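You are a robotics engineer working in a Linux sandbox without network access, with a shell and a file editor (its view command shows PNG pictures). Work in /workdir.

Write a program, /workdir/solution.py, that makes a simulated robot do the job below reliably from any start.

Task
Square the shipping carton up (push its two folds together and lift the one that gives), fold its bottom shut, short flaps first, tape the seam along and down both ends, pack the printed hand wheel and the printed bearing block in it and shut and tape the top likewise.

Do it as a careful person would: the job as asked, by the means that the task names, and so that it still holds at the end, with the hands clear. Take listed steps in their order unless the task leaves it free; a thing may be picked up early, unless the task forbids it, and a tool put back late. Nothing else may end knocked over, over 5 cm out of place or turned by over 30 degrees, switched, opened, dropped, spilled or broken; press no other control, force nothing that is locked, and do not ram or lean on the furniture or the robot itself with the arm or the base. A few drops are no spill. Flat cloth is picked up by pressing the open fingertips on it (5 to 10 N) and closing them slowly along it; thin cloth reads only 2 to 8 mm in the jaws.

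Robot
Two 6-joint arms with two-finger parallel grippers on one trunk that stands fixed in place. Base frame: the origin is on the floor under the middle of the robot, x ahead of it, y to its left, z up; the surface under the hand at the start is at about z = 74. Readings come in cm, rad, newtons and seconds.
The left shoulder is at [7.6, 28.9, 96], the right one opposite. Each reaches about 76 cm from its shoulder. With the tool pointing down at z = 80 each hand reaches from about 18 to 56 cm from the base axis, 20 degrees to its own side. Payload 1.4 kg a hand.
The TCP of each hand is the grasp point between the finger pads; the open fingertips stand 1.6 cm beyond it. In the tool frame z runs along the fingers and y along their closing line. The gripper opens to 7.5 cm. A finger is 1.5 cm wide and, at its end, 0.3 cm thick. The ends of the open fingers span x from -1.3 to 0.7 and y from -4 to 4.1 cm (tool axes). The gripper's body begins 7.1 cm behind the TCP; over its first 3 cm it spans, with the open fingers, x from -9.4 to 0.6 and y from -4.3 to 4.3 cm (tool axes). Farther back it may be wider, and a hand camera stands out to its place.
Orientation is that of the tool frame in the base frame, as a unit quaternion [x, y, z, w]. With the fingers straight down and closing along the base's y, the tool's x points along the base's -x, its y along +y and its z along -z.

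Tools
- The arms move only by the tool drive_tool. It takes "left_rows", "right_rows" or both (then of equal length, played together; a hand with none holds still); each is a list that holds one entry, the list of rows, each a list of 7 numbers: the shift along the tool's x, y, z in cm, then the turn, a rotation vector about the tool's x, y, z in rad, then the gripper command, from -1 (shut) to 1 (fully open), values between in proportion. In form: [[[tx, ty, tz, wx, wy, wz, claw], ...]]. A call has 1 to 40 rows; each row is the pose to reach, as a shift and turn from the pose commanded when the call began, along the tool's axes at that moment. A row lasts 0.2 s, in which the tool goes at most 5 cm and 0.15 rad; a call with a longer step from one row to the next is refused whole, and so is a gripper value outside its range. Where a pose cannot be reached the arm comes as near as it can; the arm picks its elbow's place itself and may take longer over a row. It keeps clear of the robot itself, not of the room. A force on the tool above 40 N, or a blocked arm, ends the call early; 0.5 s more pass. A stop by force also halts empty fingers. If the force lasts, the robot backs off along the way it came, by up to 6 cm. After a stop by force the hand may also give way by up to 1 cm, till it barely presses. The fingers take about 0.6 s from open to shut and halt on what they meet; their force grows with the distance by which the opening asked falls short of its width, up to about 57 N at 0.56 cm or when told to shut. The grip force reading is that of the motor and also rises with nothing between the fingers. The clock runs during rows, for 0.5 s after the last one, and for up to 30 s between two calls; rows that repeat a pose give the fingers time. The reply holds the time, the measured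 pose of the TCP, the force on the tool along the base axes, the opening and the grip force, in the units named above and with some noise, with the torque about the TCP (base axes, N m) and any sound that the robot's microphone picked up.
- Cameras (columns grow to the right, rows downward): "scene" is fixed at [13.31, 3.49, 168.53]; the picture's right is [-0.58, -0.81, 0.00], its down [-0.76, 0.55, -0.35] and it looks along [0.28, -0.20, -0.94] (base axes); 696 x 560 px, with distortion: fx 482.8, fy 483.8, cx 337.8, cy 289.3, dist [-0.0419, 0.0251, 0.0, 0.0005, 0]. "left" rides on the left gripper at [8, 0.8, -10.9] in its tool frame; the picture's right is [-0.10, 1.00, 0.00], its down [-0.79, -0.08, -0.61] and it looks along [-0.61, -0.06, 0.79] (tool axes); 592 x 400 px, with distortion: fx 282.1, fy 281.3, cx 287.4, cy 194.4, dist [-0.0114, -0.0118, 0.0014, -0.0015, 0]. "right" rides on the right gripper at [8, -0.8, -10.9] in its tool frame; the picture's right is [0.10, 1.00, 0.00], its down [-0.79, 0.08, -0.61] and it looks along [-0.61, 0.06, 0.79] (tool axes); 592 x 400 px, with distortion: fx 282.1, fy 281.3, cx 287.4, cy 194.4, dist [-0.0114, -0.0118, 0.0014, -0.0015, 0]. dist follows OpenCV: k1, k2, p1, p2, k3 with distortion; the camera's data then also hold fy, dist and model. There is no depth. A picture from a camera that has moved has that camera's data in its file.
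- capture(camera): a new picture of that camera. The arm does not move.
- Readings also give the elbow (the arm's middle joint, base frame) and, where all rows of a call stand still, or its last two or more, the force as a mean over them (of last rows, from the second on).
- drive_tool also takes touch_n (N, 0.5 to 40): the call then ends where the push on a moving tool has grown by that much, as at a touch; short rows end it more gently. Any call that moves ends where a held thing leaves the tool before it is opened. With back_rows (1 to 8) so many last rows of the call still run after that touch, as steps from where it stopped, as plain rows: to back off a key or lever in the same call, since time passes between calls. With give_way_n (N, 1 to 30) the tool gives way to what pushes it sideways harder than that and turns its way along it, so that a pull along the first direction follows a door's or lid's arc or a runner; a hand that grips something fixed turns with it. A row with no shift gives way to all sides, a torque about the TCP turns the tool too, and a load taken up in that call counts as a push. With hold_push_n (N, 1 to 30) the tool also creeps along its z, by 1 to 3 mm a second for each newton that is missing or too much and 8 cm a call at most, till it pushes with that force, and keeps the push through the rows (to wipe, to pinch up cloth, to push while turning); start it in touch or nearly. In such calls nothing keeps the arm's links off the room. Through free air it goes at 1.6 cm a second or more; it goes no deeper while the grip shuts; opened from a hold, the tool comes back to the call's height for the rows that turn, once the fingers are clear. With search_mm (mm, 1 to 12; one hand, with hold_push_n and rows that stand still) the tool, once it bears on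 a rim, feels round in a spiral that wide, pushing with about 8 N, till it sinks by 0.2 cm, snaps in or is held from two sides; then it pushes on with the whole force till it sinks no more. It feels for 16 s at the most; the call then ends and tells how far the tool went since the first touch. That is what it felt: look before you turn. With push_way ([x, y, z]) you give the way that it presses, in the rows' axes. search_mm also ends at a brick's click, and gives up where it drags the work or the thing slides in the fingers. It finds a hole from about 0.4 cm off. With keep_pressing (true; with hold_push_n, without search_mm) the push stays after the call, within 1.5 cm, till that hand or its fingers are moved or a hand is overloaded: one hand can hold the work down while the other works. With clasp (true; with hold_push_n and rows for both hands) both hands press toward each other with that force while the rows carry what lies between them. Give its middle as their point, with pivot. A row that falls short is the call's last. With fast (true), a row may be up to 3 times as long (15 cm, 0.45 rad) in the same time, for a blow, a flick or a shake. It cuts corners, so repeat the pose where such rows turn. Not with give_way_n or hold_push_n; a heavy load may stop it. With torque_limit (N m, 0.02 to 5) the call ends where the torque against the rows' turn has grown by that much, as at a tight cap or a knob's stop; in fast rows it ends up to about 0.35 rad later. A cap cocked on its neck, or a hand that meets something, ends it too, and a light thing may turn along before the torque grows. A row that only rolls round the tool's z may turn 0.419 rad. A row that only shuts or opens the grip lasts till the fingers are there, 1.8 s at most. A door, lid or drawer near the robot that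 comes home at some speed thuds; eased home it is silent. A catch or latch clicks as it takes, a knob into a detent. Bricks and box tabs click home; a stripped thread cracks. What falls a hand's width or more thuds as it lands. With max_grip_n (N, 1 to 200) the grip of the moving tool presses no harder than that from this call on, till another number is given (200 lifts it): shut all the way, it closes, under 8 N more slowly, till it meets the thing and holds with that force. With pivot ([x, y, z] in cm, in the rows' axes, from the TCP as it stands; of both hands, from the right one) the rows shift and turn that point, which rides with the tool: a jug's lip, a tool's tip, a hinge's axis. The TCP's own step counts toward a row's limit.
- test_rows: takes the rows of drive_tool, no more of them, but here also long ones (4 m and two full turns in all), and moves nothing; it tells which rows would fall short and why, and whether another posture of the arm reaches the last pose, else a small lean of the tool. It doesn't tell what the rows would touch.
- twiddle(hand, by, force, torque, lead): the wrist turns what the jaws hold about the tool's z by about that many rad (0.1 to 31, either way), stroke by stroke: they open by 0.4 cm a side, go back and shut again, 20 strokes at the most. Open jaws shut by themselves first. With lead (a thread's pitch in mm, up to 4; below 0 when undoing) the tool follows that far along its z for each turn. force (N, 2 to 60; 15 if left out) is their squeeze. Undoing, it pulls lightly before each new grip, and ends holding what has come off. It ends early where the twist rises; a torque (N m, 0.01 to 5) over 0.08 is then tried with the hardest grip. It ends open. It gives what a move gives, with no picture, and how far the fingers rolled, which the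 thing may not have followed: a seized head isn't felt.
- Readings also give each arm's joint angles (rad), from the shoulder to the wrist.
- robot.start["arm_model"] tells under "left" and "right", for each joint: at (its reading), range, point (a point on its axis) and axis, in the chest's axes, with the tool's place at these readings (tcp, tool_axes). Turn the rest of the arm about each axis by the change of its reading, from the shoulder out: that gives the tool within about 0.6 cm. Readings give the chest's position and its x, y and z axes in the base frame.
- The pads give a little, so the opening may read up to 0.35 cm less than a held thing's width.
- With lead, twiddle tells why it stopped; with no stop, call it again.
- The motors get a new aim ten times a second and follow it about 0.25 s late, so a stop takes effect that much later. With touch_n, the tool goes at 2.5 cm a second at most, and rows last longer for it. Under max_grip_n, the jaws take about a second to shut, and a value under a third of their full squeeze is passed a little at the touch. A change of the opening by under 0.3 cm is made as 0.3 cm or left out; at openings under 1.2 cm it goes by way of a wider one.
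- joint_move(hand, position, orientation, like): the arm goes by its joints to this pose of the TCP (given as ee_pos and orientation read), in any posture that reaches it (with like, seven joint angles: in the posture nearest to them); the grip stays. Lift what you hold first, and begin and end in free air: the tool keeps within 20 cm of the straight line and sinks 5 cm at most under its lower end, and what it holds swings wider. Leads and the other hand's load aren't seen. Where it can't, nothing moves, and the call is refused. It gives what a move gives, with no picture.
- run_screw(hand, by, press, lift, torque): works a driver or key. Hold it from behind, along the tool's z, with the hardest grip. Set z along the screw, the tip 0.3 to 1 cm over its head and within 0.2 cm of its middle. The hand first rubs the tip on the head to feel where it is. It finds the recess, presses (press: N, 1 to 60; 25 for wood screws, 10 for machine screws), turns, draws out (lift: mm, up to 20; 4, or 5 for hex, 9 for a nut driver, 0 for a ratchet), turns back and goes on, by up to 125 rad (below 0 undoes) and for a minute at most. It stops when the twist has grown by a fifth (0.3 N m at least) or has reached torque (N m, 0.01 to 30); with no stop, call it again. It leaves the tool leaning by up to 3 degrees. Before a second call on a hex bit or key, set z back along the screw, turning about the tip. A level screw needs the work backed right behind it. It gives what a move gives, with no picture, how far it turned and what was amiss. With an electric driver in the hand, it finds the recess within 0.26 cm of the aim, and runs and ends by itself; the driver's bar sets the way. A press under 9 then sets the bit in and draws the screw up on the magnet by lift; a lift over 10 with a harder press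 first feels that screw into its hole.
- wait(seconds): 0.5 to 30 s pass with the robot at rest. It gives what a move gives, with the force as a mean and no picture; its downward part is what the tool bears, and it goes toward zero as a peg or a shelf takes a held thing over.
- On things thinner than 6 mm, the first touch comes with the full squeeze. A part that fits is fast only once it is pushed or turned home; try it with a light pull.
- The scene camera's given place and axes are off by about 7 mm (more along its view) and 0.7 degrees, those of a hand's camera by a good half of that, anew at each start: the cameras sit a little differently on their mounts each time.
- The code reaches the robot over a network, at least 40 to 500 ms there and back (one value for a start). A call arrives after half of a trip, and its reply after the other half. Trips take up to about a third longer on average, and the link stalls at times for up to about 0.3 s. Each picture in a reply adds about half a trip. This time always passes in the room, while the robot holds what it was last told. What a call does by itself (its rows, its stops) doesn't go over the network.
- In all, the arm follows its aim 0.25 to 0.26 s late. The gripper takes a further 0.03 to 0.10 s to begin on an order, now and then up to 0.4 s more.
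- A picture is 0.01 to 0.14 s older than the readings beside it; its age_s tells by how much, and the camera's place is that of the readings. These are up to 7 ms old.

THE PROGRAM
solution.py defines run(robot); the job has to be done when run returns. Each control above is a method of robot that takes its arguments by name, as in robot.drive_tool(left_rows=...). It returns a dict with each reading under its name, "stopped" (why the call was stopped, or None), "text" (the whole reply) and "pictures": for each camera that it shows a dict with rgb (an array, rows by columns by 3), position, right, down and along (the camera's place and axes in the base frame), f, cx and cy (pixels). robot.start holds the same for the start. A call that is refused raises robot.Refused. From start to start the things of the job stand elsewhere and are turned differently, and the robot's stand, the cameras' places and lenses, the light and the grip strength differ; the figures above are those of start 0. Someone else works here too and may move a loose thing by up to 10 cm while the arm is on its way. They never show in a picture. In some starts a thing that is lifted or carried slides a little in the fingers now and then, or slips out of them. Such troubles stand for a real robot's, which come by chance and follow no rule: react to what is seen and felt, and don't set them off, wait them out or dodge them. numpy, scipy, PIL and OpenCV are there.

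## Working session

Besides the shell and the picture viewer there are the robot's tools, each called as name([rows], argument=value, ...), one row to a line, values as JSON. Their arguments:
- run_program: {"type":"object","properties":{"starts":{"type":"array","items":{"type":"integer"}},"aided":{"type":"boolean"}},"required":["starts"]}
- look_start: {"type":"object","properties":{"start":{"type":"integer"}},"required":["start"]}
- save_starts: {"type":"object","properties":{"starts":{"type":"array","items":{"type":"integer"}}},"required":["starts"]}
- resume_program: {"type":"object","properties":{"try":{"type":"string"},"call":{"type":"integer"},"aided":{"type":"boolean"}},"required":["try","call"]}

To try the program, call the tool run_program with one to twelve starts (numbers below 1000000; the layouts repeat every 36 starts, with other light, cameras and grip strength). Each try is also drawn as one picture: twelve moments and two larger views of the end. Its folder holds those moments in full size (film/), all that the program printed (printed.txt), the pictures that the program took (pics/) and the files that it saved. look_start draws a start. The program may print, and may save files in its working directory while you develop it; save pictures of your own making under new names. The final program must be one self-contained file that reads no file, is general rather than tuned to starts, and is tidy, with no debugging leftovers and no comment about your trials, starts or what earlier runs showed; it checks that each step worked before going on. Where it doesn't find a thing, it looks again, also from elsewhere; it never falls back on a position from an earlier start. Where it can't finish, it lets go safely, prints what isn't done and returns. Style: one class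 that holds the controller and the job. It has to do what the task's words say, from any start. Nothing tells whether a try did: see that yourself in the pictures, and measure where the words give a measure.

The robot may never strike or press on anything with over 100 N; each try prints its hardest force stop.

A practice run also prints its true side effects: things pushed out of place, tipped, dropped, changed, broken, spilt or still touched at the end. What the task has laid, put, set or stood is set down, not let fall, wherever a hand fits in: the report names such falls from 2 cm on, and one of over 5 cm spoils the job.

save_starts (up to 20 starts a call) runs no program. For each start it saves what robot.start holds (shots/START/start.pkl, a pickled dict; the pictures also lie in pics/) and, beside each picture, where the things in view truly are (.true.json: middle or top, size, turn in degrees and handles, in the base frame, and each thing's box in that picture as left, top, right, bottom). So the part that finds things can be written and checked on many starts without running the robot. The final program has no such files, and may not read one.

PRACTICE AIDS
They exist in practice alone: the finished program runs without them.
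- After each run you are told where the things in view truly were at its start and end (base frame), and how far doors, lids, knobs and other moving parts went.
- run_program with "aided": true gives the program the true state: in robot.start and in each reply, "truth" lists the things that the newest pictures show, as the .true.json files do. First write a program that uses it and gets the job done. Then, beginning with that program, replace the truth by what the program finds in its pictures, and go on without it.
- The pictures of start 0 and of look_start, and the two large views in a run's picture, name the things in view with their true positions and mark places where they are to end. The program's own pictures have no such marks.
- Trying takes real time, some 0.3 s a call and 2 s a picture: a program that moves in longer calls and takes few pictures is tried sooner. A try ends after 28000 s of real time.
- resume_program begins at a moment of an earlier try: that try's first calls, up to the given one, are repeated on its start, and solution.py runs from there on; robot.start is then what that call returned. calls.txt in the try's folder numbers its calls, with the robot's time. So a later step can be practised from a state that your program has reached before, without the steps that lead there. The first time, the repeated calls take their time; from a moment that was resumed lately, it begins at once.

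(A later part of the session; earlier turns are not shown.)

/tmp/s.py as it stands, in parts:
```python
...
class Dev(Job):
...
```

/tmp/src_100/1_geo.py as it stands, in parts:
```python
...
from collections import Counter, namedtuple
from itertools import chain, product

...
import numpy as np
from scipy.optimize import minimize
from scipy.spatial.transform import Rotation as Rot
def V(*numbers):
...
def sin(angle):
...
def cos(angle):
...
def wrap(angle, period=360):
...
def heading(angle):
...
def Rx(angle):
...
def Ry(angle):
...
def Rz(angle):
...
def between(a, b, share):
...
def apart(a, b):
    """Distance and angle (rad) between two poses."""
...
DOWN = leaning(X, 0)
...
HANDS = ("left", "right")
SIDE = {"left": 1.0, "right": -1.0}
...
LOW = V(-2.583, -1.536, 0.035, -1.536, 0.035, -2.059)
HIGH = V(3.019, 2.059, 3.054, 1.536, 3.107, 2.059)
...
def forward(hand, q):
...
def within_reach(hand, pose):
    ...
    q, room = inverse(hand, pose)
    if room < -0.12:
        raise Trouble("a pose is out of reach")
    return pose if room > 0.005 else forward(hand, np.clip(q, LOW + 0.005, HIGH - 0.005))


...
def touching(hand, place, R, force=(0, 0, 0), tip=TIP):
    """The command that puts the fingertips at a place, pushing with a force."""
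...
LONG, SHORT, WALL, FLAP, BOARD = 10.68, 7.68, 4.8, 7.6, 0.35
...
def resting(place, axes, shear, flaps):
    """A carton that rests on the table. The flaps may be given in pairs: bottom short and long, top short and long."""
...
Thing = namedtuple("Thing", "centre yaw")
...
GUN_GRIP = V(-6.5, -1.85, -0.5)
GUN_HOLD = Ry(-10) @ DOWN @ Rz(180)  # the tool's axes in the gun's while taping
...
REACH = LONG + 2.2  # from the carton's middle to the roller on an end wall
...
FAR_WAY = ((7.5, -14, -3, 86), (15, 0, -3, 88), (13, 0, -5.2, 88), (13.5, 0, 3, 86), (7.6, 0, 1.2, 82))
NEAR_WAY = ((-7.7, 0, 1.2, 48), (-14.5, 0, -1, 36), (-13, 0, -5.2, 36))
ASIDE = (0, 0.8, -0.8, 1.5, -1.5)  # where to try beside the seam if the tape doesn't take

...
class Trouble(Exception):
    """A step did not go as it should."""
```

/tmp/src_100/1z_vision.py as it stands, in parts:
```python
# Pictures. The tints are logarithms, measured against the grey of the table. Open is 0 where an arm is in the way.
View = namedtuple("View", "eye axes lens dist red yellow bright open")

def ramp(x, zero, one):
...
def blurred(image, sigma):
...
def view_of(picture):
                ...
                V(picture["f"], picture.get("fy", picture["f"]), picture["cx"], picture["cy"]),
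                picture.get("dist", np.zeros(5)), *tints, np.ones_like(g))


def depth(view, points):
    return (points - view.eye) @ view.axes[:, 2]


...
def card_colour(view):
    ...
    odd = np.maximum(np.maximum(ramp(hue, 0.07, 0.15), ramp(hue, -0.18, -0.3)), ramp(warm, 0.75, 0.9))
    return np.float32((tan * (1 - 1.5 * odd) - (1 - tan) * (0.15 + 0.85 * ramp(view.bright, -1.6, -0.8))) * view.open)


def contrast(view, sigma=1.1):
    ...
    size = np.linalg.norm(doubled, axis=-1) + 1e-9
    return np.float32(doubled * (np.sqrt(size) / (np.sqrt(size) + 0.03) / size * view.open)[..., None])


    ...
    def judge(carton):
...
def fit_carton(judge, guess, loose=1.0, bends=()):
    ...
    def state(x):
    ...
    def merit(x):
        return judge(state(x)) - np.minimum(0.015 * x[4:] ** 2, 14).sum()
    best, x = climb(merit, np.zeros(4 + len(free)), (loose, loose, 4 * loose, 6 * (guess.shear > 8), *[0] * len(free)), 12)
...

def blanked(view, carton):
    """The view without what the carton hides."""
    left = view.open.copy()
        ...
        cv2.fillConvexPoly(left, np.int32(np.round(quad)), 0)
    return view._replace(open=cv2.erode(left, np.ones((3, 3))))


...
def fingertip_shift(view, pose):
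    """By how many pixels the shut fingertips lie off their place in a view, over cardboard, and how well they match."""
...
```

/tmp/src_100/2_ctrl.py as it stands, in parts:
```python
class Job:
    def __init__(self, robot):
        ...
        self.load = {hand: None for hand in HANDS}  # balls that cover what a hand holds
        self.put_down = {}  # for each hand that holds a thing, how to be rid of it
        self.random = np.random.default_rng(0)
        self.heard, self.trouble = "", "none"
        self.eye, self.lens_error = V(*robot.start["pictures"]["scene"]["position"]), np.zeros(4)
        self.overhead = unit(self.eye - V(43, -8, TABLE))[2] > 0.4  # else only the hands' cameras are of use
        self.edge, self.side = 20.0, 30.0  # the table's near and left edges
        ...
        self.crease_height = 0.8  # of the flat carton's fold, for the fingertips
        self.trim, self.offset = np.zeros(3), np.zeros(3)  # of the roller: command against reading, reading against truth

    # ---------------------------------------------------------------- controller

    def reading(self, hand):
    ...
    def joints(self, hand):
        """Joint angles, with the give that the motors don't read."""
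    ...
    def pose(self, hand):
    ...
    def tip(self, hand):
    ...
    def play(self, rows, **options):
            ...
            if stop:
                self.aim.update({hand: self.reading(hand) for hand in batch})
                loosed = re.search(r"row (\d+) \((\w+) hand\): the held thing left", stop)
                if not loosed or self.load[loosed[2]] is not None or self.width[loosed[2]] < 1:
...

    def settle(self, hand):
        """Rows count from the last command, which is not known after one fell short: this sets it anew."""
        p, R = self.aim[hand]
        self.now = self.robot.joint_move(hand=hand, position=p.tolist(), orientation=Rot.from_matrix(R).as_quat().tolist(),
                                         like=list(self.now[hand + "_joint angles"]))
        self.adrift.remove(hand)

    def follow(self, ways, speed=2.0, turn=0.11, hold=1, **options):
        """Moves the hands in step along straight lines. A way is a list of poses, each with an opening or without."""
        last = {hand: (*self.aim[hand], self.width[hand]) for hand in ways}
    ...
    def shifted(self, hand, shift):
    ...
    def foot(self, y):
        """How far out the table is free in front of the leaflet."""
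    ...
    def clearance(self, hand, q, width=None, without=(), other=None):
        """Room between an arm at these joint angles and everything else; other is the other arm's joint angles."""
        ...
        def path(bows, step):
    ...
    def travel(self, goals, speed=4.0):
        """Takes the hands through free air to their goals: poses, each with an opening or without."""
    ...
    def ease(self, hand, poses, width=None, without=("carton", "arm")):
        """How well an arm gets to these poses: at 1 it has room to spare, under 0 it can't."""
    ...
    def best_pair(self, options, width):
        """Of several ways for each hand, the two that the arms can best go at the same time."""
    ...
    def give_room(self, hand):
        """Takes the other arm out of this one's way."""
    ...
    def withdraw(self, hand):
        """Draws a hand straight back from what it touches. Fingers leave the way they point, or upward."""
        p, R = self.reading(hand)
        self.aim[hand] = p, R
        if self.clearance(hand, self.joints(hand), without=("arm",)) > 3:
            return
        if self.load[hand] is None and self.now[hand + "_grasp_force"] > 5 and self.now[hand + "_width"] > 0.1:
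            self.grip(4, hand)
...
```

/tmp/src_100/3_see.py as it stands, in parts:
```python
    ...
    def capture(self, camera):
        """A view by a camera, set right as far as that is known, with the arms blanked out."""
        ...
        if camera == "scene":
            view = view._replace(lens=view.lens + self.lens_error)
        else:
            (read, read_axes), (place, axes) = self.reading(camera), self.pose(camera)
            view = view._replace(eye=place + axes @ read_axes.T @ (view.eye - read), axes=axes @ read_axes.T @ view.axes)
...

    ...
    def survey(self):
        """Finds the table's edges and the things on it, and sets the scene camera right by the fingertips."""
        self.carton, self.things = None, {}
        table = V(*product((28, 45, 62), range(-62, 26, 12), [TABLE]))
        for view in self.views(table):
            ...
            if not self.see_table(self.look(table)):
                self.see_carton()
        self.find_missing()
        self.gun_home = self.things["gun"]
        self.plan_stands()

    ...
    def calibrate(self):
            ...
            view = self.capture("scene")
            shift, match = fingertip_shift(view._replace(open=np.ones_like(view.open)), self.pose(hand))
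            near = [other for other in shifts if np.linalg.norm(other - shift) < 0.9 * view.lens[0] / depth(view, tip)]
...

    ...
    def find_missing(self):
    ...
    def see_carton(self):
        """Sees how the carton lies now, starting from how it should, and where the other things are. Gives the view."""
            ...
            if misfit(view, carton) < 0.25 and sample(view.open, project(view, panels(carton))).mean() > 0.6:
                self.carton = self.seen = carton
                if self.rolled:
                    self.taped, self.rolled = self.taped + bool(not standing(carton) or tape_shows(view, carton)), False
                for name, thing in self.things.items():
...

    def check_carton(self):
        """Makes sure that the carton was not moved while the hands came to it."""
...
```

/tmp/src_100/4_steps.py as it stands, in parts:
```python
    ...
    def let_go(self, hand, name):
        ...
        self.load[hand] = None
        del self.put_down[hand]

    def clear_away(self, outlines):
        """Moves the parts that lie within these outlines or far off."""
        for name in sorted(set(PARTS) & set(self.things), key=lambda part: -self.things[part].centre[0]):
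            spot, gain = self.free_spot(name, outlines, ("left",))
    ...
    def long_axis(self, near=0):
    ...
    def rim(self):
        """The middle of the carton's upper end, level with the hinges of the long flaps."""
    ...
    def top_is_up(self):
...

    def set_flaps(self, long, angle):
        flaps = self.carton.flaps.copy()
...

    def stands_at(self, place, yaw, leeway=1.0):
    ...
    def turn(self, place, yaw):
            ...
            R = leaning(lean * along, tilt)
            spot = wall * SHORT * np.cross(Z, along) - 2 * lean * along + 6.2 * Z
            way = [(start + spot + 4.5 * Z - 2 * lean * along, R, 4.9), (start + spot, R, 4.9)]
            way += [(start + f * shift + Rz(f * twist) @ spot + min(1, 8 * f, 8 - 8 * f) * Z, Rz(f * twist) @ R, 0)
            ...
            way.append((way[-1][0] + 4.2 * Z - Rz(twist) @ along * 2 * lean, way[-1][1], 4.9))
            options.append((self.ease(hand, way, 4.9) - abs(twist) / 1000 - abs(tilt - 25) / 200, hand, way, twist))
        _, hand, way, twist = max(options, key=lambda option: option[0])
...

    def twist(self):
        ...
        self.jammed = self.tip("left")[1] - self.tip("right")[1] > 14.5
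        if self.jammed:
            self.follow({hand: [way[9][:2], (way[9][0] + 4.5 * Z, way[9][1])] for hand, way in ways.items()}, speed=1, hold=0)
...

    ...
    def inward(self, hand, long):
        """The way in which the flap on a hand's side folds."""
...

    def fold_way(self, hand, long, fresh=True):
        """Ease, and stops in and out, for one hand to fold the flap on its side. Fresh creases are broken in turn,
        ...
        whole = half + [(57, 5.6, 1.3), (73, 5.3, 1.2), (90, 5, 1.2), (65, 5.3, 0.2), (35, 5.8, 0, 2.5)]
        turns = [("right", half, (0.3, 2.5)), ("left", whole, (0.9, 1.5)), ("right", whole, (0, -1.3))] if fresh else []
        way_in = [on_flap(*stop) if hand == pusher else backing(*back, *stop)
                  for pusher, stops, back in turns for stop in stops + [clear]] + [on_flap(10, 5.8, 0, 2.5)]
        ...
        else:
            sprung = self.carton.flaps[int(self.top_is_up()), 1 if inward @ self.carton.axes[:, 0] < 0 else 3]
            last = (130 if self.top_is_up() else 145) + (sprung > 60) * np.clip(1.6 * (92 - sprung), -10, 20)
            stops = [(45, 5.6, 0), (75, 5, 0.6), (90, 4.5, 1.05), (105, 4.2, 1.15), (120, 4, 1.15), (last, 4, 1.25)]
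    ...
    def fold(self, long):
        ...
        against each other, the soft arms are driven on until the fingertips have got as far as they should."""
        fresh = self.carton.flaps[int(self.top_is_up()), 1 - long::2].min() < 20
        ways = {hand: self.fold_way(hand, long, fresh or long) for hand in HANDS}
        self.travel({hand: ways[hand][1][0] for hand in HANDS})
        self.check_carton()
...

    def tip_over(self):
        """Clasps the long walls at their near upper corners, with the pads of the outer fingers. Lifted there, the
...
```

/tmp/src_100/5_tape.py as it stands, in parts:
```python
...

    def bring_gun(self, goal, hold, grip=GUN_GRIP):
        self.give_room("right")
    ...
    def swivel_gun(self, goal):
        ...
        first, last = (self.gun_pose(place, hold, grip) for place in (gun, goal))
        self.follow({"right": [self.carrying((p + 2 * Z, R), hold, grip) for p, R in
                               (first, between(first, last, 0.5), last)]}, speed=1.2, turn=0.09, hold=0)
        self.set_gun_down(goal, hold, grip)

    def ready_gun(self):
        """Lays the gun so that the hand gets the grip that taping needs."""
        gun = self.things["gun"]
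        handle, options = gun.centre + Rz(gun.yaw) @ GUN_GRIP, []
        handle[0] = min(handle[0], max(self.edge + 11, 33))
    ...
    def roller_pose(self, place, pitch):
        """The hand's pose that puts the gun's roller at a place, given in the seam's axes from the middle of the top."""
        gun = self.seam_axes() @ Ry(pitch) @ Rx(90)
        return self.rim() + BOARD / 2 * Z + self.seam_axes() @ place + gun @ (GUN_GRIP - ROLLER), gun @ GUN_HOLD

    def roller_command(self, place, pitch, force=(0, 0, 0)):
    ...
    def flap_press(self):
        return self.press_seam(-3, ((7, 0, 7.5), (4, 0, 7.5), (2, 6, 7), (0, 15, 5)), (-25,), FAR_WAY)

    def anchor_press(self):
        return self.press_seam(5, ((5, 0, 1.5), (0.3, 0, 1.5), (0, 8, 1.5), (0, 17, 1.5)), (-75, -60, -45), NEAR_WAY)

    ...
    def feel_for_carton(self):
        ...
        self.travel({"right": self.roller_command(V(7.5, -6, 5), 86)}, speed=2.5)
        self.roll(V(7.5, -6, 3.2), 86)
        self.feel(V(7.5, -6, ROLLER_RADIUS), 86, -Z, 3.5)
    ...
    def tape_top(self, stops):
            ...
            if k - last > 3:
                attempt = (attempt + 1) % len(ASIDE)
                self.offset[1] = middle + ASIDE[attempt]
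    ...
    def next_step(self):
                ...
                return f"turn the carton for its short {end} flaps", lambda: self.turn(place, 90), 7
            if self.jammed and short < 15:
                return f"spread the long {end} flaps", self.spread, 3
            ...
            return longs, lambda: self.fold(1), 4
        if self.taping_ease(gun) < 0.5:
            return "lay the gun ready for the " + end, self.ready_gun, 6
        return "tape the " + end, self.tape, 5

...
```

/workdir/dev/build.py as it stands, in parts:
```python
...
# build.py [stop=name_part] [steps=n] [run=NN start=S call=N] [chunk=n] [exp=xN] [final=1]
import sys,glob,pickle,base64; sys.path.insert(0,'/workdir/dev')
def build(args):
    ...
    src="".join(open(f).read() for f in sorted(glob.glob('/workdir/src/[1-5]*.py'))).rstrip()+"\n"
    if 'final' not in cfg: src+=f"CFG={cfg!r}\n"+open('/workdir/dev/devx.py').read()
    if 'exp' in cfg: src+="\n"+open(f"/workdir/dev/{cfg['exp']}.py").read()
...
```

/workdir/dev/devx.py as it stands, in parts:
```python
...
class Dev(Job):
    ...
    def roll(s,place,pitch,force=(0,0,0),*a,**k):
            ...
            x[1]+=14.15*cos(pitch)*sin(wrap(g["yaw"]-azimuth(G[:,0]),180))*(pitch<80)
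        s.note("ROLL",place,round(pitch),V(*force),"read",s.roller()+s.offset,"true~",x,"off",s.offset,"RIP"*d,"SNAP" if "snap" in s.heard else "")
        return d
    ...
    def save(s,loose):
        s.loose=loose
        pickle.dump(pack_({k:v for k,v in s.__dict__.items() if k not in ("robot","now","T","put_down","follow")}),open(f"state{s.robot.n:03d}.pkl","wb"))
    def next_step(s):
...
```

View /tmp/a.png

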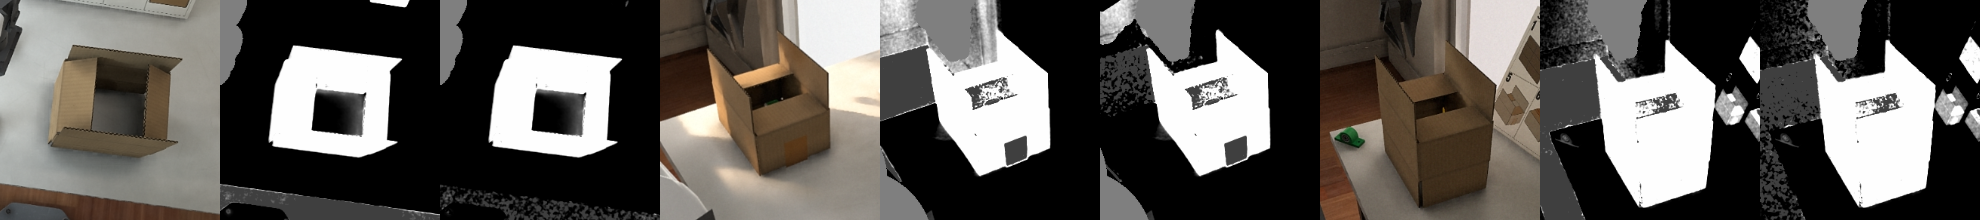

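```bash
cd /workdir && cat > /tmp/p1.py <<'E'
import sys; sys.path.insert(0,'/workdir/dev')
from ed import *
G,Vi,C,S,T,P='src/1_geo.py','src/1z_vision.py','src/2_ctrl.py','src/3_see.py','src/4_steps.py','src/5_tape.py'
# reach
sub(G,"from scipy.optimize import minimize","from scipy.optimize import least_squares, minimize")
sub(G,'''    if room < -0.12:
        raise Trouble("a pose is out of reach")
    return pose if room > 0.005 else forward(hand, np.clip(q, LOW + 0.005, HIGH - 0.005))
''','''    if room > 0.005:
        return pose

    def miss(q):
        p, R = forward(hand, q)
        return np.r_[p - pose[0], 15 * Rot.from_matrix(R @ pose[1].T).as_rotvec()]
    fit = least_squares(miss, np.clip(q, LOW + 0.006, HIGH - 0.006), bounds=(LOW + 0.005, HIGH - 0.005), max_nfev=15)
    if np.linalg.norm(fit.fun) > 3.5:
        raise Trouble("a pose is out of reach")
    return forward(hand, fit.x)
''')
sub(G,"ASIDE = (0, 0.8, -0.8, 1.5, -1.5)","ASIDE = (0, 0.9, -0.9, 1.8, -1.8, 2.9, -2.9, 4, -4)")
# vision
sub(Vi,'''Open is 0 where an arm is in the way.
View = namedtuple("View", "eye axes lens dist red yellow bright open")''','''Open is 0 where an arm is in the way,
# new is 0 where the background shows as it did at first.
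View = namedtuple("View", "eye axes lens dist red yellow bright open new")''')
sub(Vi,"*tints, np.ones_like(g))","*tints, np.ones_like(g), np.ones_like(g))")
sub(Vi,'''def depth(view, points):''','''def against(view, backdrop):
    change = np.abs(np.subtract(view[4:7], backdrop[4:7])).T @ V(2, 2, 1)
    return view._replace(new=np.float32(1 - ramp(blurred(change.T, 0.8), 0.22, 0.1) * backdrop.open))


def depth(view, points):''')
sub(Vi,'''    return np.float32((tan * (1 - 1.5 * odd) - (1 - tan) * (0.15 + 0.85 * ramp(view.bright, -1.6, -0.8))) * view.open)''',
'''    evidence = tan * (1 - 1.5 * odd) - (1 - tan) * (0.15 + 0.85 * ramp(view.bright, -1.6, -0.8))
    return np.float32(np.minimum(evidence, 2 * view.new - 1) * view.open)''')
sub(Vi,'''    return np.float32(doubled * (np.sqrt(size) / (np.sqrt(size) + 0.03) / size * view.open)[..., None])''',
'''    strength = np.sqrt(size) / (np.sqrt(size) + 0.03) * view.open * cv2.dilate(view.new, np.ones((3, 3)))
    return np.float32(doubled * (strength / size)[..., None])''')
sub(Vi,'''        return judge(state(x)) - np.minimum(0.015 * x[4:] ** 2, 14).sum()''',
'''        unfolded = (guess.flaps[up, free] > 40) & (guess.flaps[up, free] + x[4:] < 35)
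        return judge(state(x)) - np.minimum(0.015 * x[4:] ** 2, 14).sum() - 10 * unfolded.sum()''')
sub(Vi,'''def blanked(view, carton):''','''def blanked(view, carton, margin=1):''')
sub(Vi,'''    """The view without what the carton hides."""''','''    """The view without what the carton hides, and a margin of pixels round that."""''')
sub(Vi,"cv2.erode(left, np.ones((3, 3))))","cv2.erode(left, np.ones((3, 3)), iterations=margin))")
sub(S,'''            view = view._replace(lens=view.lens + self.lens_error)
''','''            view = view._replace(lens=view.lens + self.lens_error)
            view = against(view, self.backdrop) if self.backdrop else view
''')
sub(S,'''        self.carton, self.things = None, {}
''','''        self.carton, self.things, self.backdrop = None, {}, None
''')
sub(S,'''                self.see_carton()
        self.find_missing()''','''                self.see_carton()
            self.backdrop = blanked(self.capture("scene"), self.carton, 6)
        self.find_missing()''')
sub(S,'''            shift, match = fingertip_shift(view._replace(open=np.ones_like(view.open)), self.pose(hand))''',
'''            place, axes = self.pose(hand)  # the thin ends of the fingers blur, so they seem to be higher
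            shift, match = fingertip_shift(view._replace(open=np.ones_like(view.open)), (place + 0.8 * Z, axes))''')
sub(C,'''        self.overhead =''','''        self.backdrop = None  # the scene camera's first view, without the carton
        self.overhead =''')
# controller
sub(C,'''        self.put_down = {}  # for each hand that holds a thing, how to be rid of it
''','''        self.put_down, self.way_out = {}, {}  # for a hand, how to be rid of what it holds, and how to leave the work
''')
sub(C,'''                self.aim.update({hand: self.reading(hand) for hand in batch})
''','''                self.aim.update({hand: self.reading(hand) for hand in (HANDS if self.now["stopped"] else batch)})
''')
meth(C,'settle','''
    def settle(self, hand):
        """Rows count from the last command, which is not known after one fell short: this sets it anew."""
        p, R = self.aim[hand]
        with suppress(self.robot.Refused):
            self.now = self.robot.joint_move(hand=hand, position=p.tolist(), like=list(self.now[hand + "_joint angles"]),
                                             orientation=Rot.from_matrix(R).as_quat().tolist())
            self.adrift.remove(hand)
''')
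sub(G,"from itertools import","from contextlib import suppress\nfrom itertools import")
sub(C,'''        p, R = self.reading(hand)
        self.aim[hand] = p, R
        if self.clearance(hand, self.joints(hand), without=("arm",)) > 3:
            return
''','''        if hand in self.way_out:
            self.way_out.pop(hand)()
        if self.clearance(hand, self.joints(hand)) > 3:
            return
        p, R = self.reading(hand)
        self.follow({hand: [(p, R)]}, hold=0)
''')
# turning and folding
sub(T,'''            spot = wall * SHORT * np.cross(Z, along) - 2 * lean * along + 6.2 * Z
''','''            bent = self.flap(wall * np.cross(along, Z))
            spot = wall * (SHORT - 3 * sin(bent)) * np.cross(Z, along) - 2 * lean * along + 6.2 * Z
''')
sub(T,'''            options.append((self.ease(hand, way, 4.9) - abs(twist) / 1000 - abs(tilt - 25) / 200, hand, way, twist))''',
'''            cost = abs(twist) / 1000 + abs(tilt - 25) / 200 + max(abs(bent) - 10, 0) / 8
            options.append((self.ease(hand, way, 4.9) - cost, hand, way, twist))''')
sub(T,'''    def set_flaps(self, long, angle):''','''    def flap(self, inward):
        """The angle of the upper flap that folds this way."""
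        return self.carton.flaps[int(self.top_is_up()), np.argmax(np.array([Y, -X, -Y, X]) @ self.carton.axes.T @ inward)]

    def set_flaps(self, long, angle):''')
sub(T,"    def fold_way(self, hand, long, fresh=True):","    def fold_way(self, hand, long, fresh=HANDS):")
sub(T,'''        turns = [("right", half, (0.3, 2.5)), ("left", whole, (0.9, 1.5)), ("right", whole, (0, -1.3))] if fresh else []
''','''        turns = [(pusher, whole, (0, -1.3)) for pusher in fresh]
        if len(fresh) == 2:
            turns[:1] = [("right", half, (0.3, 2.5)), ("left", whole, (0.9, 1.5))]
''')
sub(T,'''            sprung = self.carton.flaps[int(self.top_is_up()), 1 if inward @ self.carton.axes[:, 0] < 0 else 3]
''','''            sprung = self.flap(inward)
''')
sub(T,'''        fresh = self.carton.flaps[int(self.top_is_up()), 1 - long::2].min() < 20
        ways = {hand: self.fold_way(hand, long, fresh or long) for hand in HANDS}
''','''        fresh = [hand for hand in HANDS if self.flap(self.inward(hand, long)) < (35 if long else 20)]
        ways = {hand: self.fold_way(hand, long, fresh) for hand in HANDS}
''')
meth(T,'tip_over','''
    def clasp(self, stops):
        """Clasps the long walls with the pads of the outer fingers, and gives each hand's poses from there on. A stop
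        is the share of the way, the place between the pads, the carton's yaw, the gap to its walls and the force."""
        def poses(hand, pitches):
            for share, place, yaw, gap, force in stops:
                outward = SIDE[hand] * heading(90 + yaw)
                R = Rz(yaw) @ Ry(-np.interp(share, (0, 0.6, 1), pitches)) @ Rx(-SIDE[hand] * 33) @ DOWN
                pad = place + outward * (SHORT + BOARD / 2 + gap)
                yield *touching(hand, pad, R, -force * outward, V(0, SIDE[hand] * 3.75, 1.6)), 7.5
        ways = self.best_pair({hand: [list(poses(hand, pitches)) for pitches in product((30, 40, 15), (0, 12, 25), (10, 25, 35))]
                               for hand in HANDS}, 7.5)
        self.travel({hand: ways[hand][0] for hand in HANDS})
        self.check_carton()
        self.follow({hand: ways[hand][1:3] for hand in HANDS}, speed=0.8)
        return {hand: ways[hand][3:] for hand in HANDS}

    def shove(self, place, yaw):
        """Slides the carton to a place and a yaw when its long flaps are folded."""
        shift, twist = (place - self.rim()) * V(1, 1, 0), wrap(yaw - self.long_axis(), 180)
        stops = [(0, 3, 0, 7), (0, 1, 0, 0), *[(f, 0, 5, 0) for f in np.linspace(0, 1, 7)], (1, 1, 0, 0), (1, 3, 0, 7)]
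        turns = [self.long_axis() + twist * stop[0] for stop in stops]
        ways = self.clasp([(share, self.rim() + share * shift - 2 * heading(turn) + (lift - 1.9) * Z, turn, gap, force)
                           for turn, (share, gap, force, lift) in zip(turns, stops)])
        self.follow(ways, speed=1, hold=0)
        self.carton = self.carton._replace(centre=self.carton.centre + shift, axes=Rz(twist) @ self.carton.axes)

    def tip_over(self):
        """Clasps the carton at its near upper corners. Lifted there, it swings its far lower edge back; then it is
        rolled over that edge onto its far wall."""
        self.set_flaps(0, 90)
        self.set_flaps(1, 90)
        carton, yaw, tall = self.carton, self.long_axis(), WALL + FLAP
        edge = np.clip(self.edge + 17, 44, self.foot(carton.centre[1] + V(-8, 8)).min() - 12) - tall
        corner, stops = carton.axes.T @ (Rz(yaw) @ V(2.1 - LONG, 0, WALL - 1.9)), []
        for share, gap, force, lift in [
                (0, 3, 0, 3), (0, 1, 0, 0), (0, 0, 5, 0), *[(f, 0, 5, 0.5 + 3 * f) for f in np.linspace(0.1, 0.6, 6)],
                *[(f, 0, 5, 0) for f in np.linspace(0.6, 1, 5)], (1, 0, 5, -1.3), (1, 1, 0, -1), (1, 3, 0, 3)]:
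            turn = yaw * max(1 - share / 0.6, 0)
            x = np.interp(share, (0, 0.6, 1), (carton.centre[0] + LONG, edge - 2, edge))
            x += tall * sin(90 * share) - LONG * cos(90 * share)
            tipped = resting((x, carton.centre[1]), Rz(turn) @ Ry(90 * share) @ Rz(-yaw) @ carton.axes, 90, carton.flaps)
            stops.append((share, tipped.centre + tipped.axes @ corner + lift * Z, turn, gap, force))
        ways = self.clasp(stops)
        self.follow({hand: ways[hand][:6] for hand in HANDS}, speed=1, hold=3)
        self.follow({hand: ways[hand][6:-2] for hand in HANDS}, speed=1)
        self.follow({hand: ways[hand][-2:] for hand in HANDS}, speed=0.8, hold=0)
        self.carton = tipped
''')
# gun and tape
sub(P,'''        self.follow({"right": [self.carrying((p + 2 * Z, R), hold, grip) for p, R in
                               (first, between(first, last, 0.5), last)]}, speed=1.2, turn=0.09, hold=0)
''','''        if apart(first, last)[0] > 14:
            self.lift_gun(hold, grip)
            return self.bring_gun(goal, hold, grip)
        self.follow({"right": [self.carrying((p + 2 * Z, R), hold, grip) for p, R in
                               (first, between(first, last, 0.5), last)]}, speed=1.2, turn=0.09, hold=0)
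''')
sub(P,'''    def bring_gun(self''','''    def lift_gun(self, hold, grip=GUN_GRIP):
        self.follow({"right": [self.carrying(self.shifted("right", 7 * Z), hold, grip)]}, speed=1.2, hold=0)

    def bring_gun(self''')
sub(P,'''        gun = self.things["gun"]
        handle, options = gun.centre + Rz(gun.yaw) @ GUN_GRIP, []''','''        handle, options = self.gun_pose(self.gun_home, DOWN)[0], []''')
sub(P,'''        """The hand's pose that puts the gun's roller at a place, given in the seam's axes from the middle of the top."""
        gun = self.seam_axes() @ Ry(pitch) @ Rx(90)
''','''        """The hand's pose that puts the gun's roller at a place, given in the seam's axes from the middle of the top.
        An offset to the side comes mostly from the gun sitting askew in the fingers."""
        gun = self.seam_axes() @ Ry(pitch) @ Rx(90) @ Ry(2 * self.offset[1])
''')
sub(P,'''        return self.press_seam(-3, ((7, 0, 7.5), (4, 0, 7.5), (2, 6, 7), (0, 15, 5)), (-25,), FAR_WAY)''',
'''        return self.press_seam(-3, ((7, 0, 7.5), (4, 0, 7.5), (2, 6, 7), (1, 10.5, 6), (0.5, 13, 5.5), (0, 15, 5)), (-25,), FAR_WAY)''')
sub(P,'''((5, 0, 1.5), (0.3, 0, 1.5), (0, 8, 1.5), (0, 17, 1.5)), (-75, -60, -45), NEAR_WAY)''',
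'''[(5, 0, 1.5), (0.3, 0, 1.5)] + [(0, force, 1.5) for force in (8, 13, 17)], (-75, -60, -45), NEAR_WAY)''')
meth(P,'tape','''
    def bear_down(self, poses):
        """Presses the left hand on the seam, through these poses or until it presses hard enough."""
        self.travel({"left": poses[0]})
        self.check_carton()
        self.way_out["left"] = lambda: self.follow({"left": [poses[1][:2], poses[0][:2]]}, speed=1.5, hold=0)
        for way in [poses[1:3]] + [[pose] for pose in poses[3:]]:
            self.follow({"left": way}, speed=1)
            if self.now["left_wrist_force"][2] > 24:
                return

    def leave_seam(self):
        """Takes the roller off the carton and upward, which cuts the tape."""
        along, _, height = self.roller()
        along += 2 * np.sign(along) * (height < 0)
        pitch = np.interp(along, (-11, -7, -2, 3, 9), (46, 50, 65, 78, 86))
        self.follow({"right": [self.roller_command(V(along, 0, height), pitch)]}, speed=0.8)
        self.follow({"right": [self.roller_command(V(along, 0, 8), max(pitch, 60))]}, speed=1.5)

    def tape(self):
        """Holds the long flaps down and rolls tape up the far wall, along the seam and down the near wall."""
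        self.trim, self.offset = np.zeros(3), np.zeros(3)
        self.give_room("right")
        rest = self.take_gun(GUN_HOLD)
        self.lift_gun(GUN_HOLD)
        self.bear_down(self.flap_press()[1])
        if self.tip("left")[2] > self.rim()[2] + 2.4:
            raise Trouble("the long flaps don't lie flat")
        self.set_flaps(1, 90)
        self.travel({"right": self.roller_command(V(7.5, -6, 5), 86)}, speed=2.5)
        self.way_out["right"] = self.leave_seam
        self.feel_for_carton()
        self.tape_wall(REACH, 88, -4.5 * X, (-2.6, -4, -5.2, -4, -2.6, -0.9))
        self.tape_far_end()
        self.way_out.pop("left")()
        self.travel({"left": self.shifted("left", self.seam_axes() @ V(-2, 20, 2))})
        self.tape_top(np.arange(7.6, -7.8, -0.9))
        self.roll_top(-7.7, 2)
        self.bear_down(self.anchor_press()[1])
        self.tape_near_end()
        self.tape_wall(-REACH, 36, V(4.2, 0, -0.5), (-2.6, -1.2, -2.6, -4, -5.2))
        self.rolled = True
        for hand in HANDS[::-1]:
            self.way_out.pop(hand)()
        self.bring_gun(rest, GUN_HOLD)
''')
sub(P,'''        self.trim, self.offset = np.zeros(3), np.zeros(3)
        self.travel({"right": self.roller_command(V(7.5, -6, 5), 86)}, speed=2.5)
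        self.roll(V(7.5, -6, 3.2), 86)''','''        self.roll(V(7.5, -6, 3.2), 86)''')
sub(P,"attempt = (attempt + 1) % len(ASIDE)","attempt = (attempt + 1) % 5")
sub(P,'''        if self.taping_ease(gun) < 0.5:
            return "lay the gun ready for the " + end, self.ready_gun, 6
''','''        if not self.stands_at(*self.stands[top], 2) and self.tries["slide the carton to tape its " + end] < 3:
            return "slide the carton to tape its " + end, lambda: self.shove(*self.stands[top]), 3
        if self.taping_ease(gun) < 0.5 or np.linalg.norm(gun.centre - self.gun_home.centre) > 22:
            return "lay the gun ready for the " + end, self.ready_gun, 6
''')
sub(P,'''                del self.put_down[hand]
        for hand in HANDS[::-1]:
            self.withdraw(hand)
''','''                del self.put_down[hand]
                self.way_out.pop(hand, None)
        for hand in HANDS[::-1]:
            self.attempt(lambda: self.withdraw(hand))
''')
sub(S,'''                self.carton = self.seen = carton
''','''                self.carton = self.seen = carton
                self.jammed = self.jammed and carton.flaps[int(self.top_is_up()), 1::2].min() < 15
''')
sub(P,"            if self.jammed and short < 15:","            if self.jammed:")
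sub('dev/devx.py','''("robot","now","T","put_down","follow")}''','''("robot","now","T","put_down","follow","way_out","backdrop")}''')
sub('dev/devx.py','''ROLL",place''','''ROLL",place''')
E
python3 /tmp/p1.py && grep -n "check_carton\|def flap\b" src/*.py | wc -l && python3 dev/build.py run=100 start=125 call=390
```

```text
10
resume 100_start125 call 390
```

```bash
cd /workdir && cat > /tmp/p2.py <<'E'
import sys; sys.path.insert(0,'/workdir/dev')
from ed import *
G,Vi,C,S,T,P='src/1_geo.py','src/1z_vision.py','src/2_ctrl.py','src/3_see.py','src/4_steps.py','src/5_tape.py'
sub(P,'''        self.travel({"left": poses[0]})
        self.check_carton()
        self.way_out''','''        self.travel({"left": poses[0]})
        if self.way_out.get("right") is None:
            self.check_carton()
        self.way_out''')
sub(P,"        if apart(first, last)[0] > 14:","        if abs(first[0][1] - last[0][1]) > 12:")
meth(P,'ready_gun','''
    def gun_rest(self):
        """Where to lay the gun so that the hand gets the grip that taping needs: at home, or swung round near it."""
        handle = self.gun_pose(self.gun_home, DOWN)[0]
        handle[0] = min(handle[0], max(self.edge + 11, 33))
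        places = [Thing(handle - Rz(yaw) @ GUN_GRIP, yaw) for yaw in range(20, 85, 5)]
        if self.taping_ease(self.gun_home) >= 0.5 and self.tries["lay the gun ready"] == 0:
            return self.gun_home
        return max(places, key=lambda place: self.taping_ease(place) - place.yaw / 1000)
''')
sub(P,'''        rest = self.take_gun(GUN_HOLD)
''','''        rest = self.gun_rest()
        self.take_gun(GUN_HOLD)
''')
sub(P,'''        if self.taping_ease(gun) < 0.5 or np.linalg.norm(gun.centre - self.gun_home.centre) > 22:
            return "lay the gun ready for the " + end, self.ready_gun, 6
''','''        if self.taping_ease(gun) < 0.5:
            return "lay the gun ready", lambda: self.swivel_gun(self.gun_rest()), 10
''')
sub(P,'''        if self.taping_ease(self.gun_home) >= 0.5 and self.tries["lay the gun ready"] == 0:
            return self.gun_home
        return max(places, key=lambda place: self.taping_ease(place) - place.yaw / 1000)
''','''        return max(places, key=lambda place: self.taping_ease(place) - place.yaw / 1000)
''')
sub(P,'''needs: at home, or swung round near it."""
''','''needs: at home, or swung round near it."""
        if self.taping_ease(self.gun_home) >= 0.9:
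            return self.gun_home
''')
E
python3 /tmp/p2.py && python3 dev/build.py run=100 start=125 call=390
```

```text
resume 100_start125 call 390
```

resume_program(try="100_start125", call=390, aided=true)

```text
start 125: the program ran to its end; ended at 1260 s after 108 calls; force stops 0; side effects: none; picture: runs/103_start125/film.png
truly, at the start (base frame, cm): shipping carton middle [44.7, -24.8, 74.2], turned -83.0 degrees; printed hand wheel middle [38.3, 1.7, 75.5], turned 49.0 degrees; shipping carton inside top [40.6, -25.4, 81.8], turned -83.0 degrees; printed bearing block middle [54.2, 0.3, 75.7], turned 75.0 degrees; shipping carton back bottom flap middle [38.1, -40.8, 75.1], turned to 0.0 degrees (shut 90.0, open 0.0); shipping carton back wall middle [46.6, -39.7, 75.1], turned to 178.0 degrees (shut 90.0, open 0.0); shipping carton front bottom flap middle [36.2, -25.9, 74.2], turned to 0.0 degrees (shut 90.0, open 0.0); shipping carton left bottom flap middle [36.2, -22.9, 74.8], turned to 0.0 degrees (shut 90.0, open 0.0); shipping carton back top flap middle [55.2, -38.6, 75.1], turned to 0.0 degrees (shut 90.0, open 0.0); shipping carton left wall middle [44.4, -21.9, 74.8], turned to 2.0 degrees (shut 90.0, open 0.0); red tape gun middle [49.0, -60.4, 76.9], turned 13.0 degrees; shipping carton front top flap middle [53.3, -23.8, 74.2], turned to 0.0 degrees (shut 90.0, open 0.0); shipping carton left top flap middle [52.5, -20.8, 74.8], turned to 0.0 degrees (shut 90.0, open 0.0); stepper driver middle [41.5, -74.0, 75.1], turned 82.0 degrees; stepper driver middle [48.9, -74.0, 75.1], turned -5.0 degrees
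truly, at the end (base frame, cm): shipping carton middle [42.2, -13.6, 79.0], turned 155.0 degrees; red tape gun middle [49.0, -61.0, 76.9], turned 11.0 degrees; stepper driver middle [41.5, -74.0, 75.1], turned 82.0 degrees; stepper driver middle [48.9, -74.0, 75.1], turned -5.0 degrees; stepper driver middle [45.2, -79.5, 75.1], turned -98.0 degrees; stepper driver middle [37.7, -79.5, 75.1], turned -90.0 degrees; stepper driver middle [52.7, -79.5, 75.1], turned 100.0 degrees; control unit middle [48.2, -96.0, 78.6], turned -90.0 degrees; fan mount middle [34.2, -96.0, 74.7], turned -90.0 degrees; control board leaflet middle [73.6, -96.0, 87.3], turned -90.0 degrees
truly, parts that move: shipping carton back bottom flap turns from 90 (shut) to 0 (open) degrees: 0 at the start, 0 to 90 on the way, 90 at the end; shipping carton back wall turns from 90 (shut) to 0 (open) degrees: 178 at the start, 90.3 to 178 on the way, 90.4 at the end; shipping carton front bottom flap turns from 90 (shut) to 0 (open) degrees: 0 at the start, 0 to 0 on the way, 0 at the end; shipping carton left bottom flap turns from 90 (shut) to 0 (open) degrees: 0 at the start, 0 to 89.7 on the way, 89.7 at the end; shipping carton back top flap turns from 90 (shut) to 0 (open) degrees: 0 at the start, 0 to 90.1 on the way, 90.1 at the end; shipping carton left wall turns from 90 (shut) to 0 (open) degrees: 2 at the start, 2 to 89.7 on the way, 89.6 at the end; shipping carton front top flap turns from 90 (shut) to 0 (open) degrees: 0 at the start, 0 to 90.7 on the way, 90.7 at the end; shipping carton left top flap turns from 90 (shut) to 0 (open) degrees: 0 at the start, 0 to 96.5 on the way, 96.3 at the end
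END None calls 498 t 1260 err [-0.2  0.2]
Done: the carton is packed and taped.
```

```bash
cd /workdir && python3 dev/lg.py 103 0 99 | cut -c1-190 | head -24; python3 dev/w1.py | tail -1; cat > dev/x6.py <<'E'
def run(robot):
    s=Dev(robot); s.aim={h:s.reading(h) for h in HANDS}
E
echo
```

```text
# STEP 19 slide the carton to tape its top call 390
[391] l24 [47.4 9.8 91.3] F[2.6 0.4 -0.1] w7.47 r24 [32.9 -0.6 92.3] F[-1.4 -2 -0.4] w7.47  | [43 1.4 79] +t y-56 sh=90 - 90 90 -|54 96 48 88
[392] joint JOINT [47.4 9.9 91.3][47.4 9.9 91.5]
[394] l17 [44.4 8 84.9] F[8.9 5.9 1.2] w7.51 r17 [35.8 1.8 86.1] F[-9.2 -6.8 6.6] w7.51  | [42.9 1.3 79] +t y-56 sh=90 - 90 90 -|65 96 84 89
[395] l28 [45.8 1.9 92.2] F[5.4 -2.4 0.8] w7.47 r28 [39.4 -14.2 92.6] F[-1.2 0.8 -2.3] w7.47  | [45.4 -6.7 79] +t y-25 sh=90 - 90 90 -|54 96 53 88
[396] l12 [46.7 40.8 86] F[0.2 0.2 0.3] w7.47 r12 [29.6 -24 86.2] F[-1.5 -0.5 -0.1] w7.47
# SEEN c=[45.2 -6.5 79] up=+t yaw=-25 tilsh=90 fl=90 90 90 90|53 93 50 87 mis0.07 ERR [-0.3 0.2] 0 sh0
# STEP 20 tape the top call 397
[398] r26 [40.6 -65.5 84] F[-1.7 2.1 0.2] w6.47
# CLOSE gun [44.9 -61.2 76.9] 20 [0.3 -0.1 0]
[400] r8 [41.4 -64.9 76.1] F[-2.3 1.9 3.2] w6.47
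[401] r5 [41.5 -64.8 76.2] F[-2.4 1.8 5] w2.18
[402] r7 [41.6 -65 83] F[0 -0.1 -5.6] w2.18
[403] l14 [42.1 -4.8 92.5] F[-1.4 1.3 0] w7.47  | [45.4 -6.7 79] +t y-25 sh=90 - - 90 -|54 96 53 88
[405] l9 [41.4 -4.3 87.1] F[0 0.1 4.7] w7.18  | [45.4 -6.7 79] +t y-25 sh=90 - 90 90 -|73 96 69 89
[406] l4 [41.2 -4 85.7] F[0 -0.2 7.1] w5.96  | [45.4 -6.7 79] +t y-25 sh=90 - 90 90 -|88 96 84 90
[407] l3 [41.1 -3.8 85.3] F[0.6 -0.9 14.8] w5.48  | [45.4 -6.7 79] +t y-25 sh=90 - 90 90 -|90 96 88 90
[408] l3 [40.8 -3.8 84.9] F[-2.1 2.6 23.3] w5.0  | [45.4 -6.7 79] +t y-25 sh=90 - 90 90 -|91 96 90 95
[409] r40 [54.4 -25.6 105.6] F[-4 1.1 -5.8] w2.18
[410] r11 [51 -15.4 111.1] F[2.8 -0.2 -4.3] w2.18
[411] r4 [51 -15.4 109.5] F[0.2 -0.1 -3.2] w2.18
# ROLL [7.5 -6 3.2] 86 [0 0 0] read [7.7 -5.2 4.6] true~ [6.8 -5.8 6.4] off [0 0 0]
[412] r7 [50.5 -15.9 105.3] F[0.6 0.5 -2.5] w2.18
# ROLL [7.5 -6 1.2] 86 [-0 -0 -3.5] read [6.6 -6.5 0.6] true~ [5.7 -6.8 2.3] off [0 0 0]
103:125 F (13.4,-0.9:5) | N (11.8,-1.0:2) (11.8,-0.5:3)
```

```bash
cd /workdir && python3 dev/build.py
```

```text
(no output)
```

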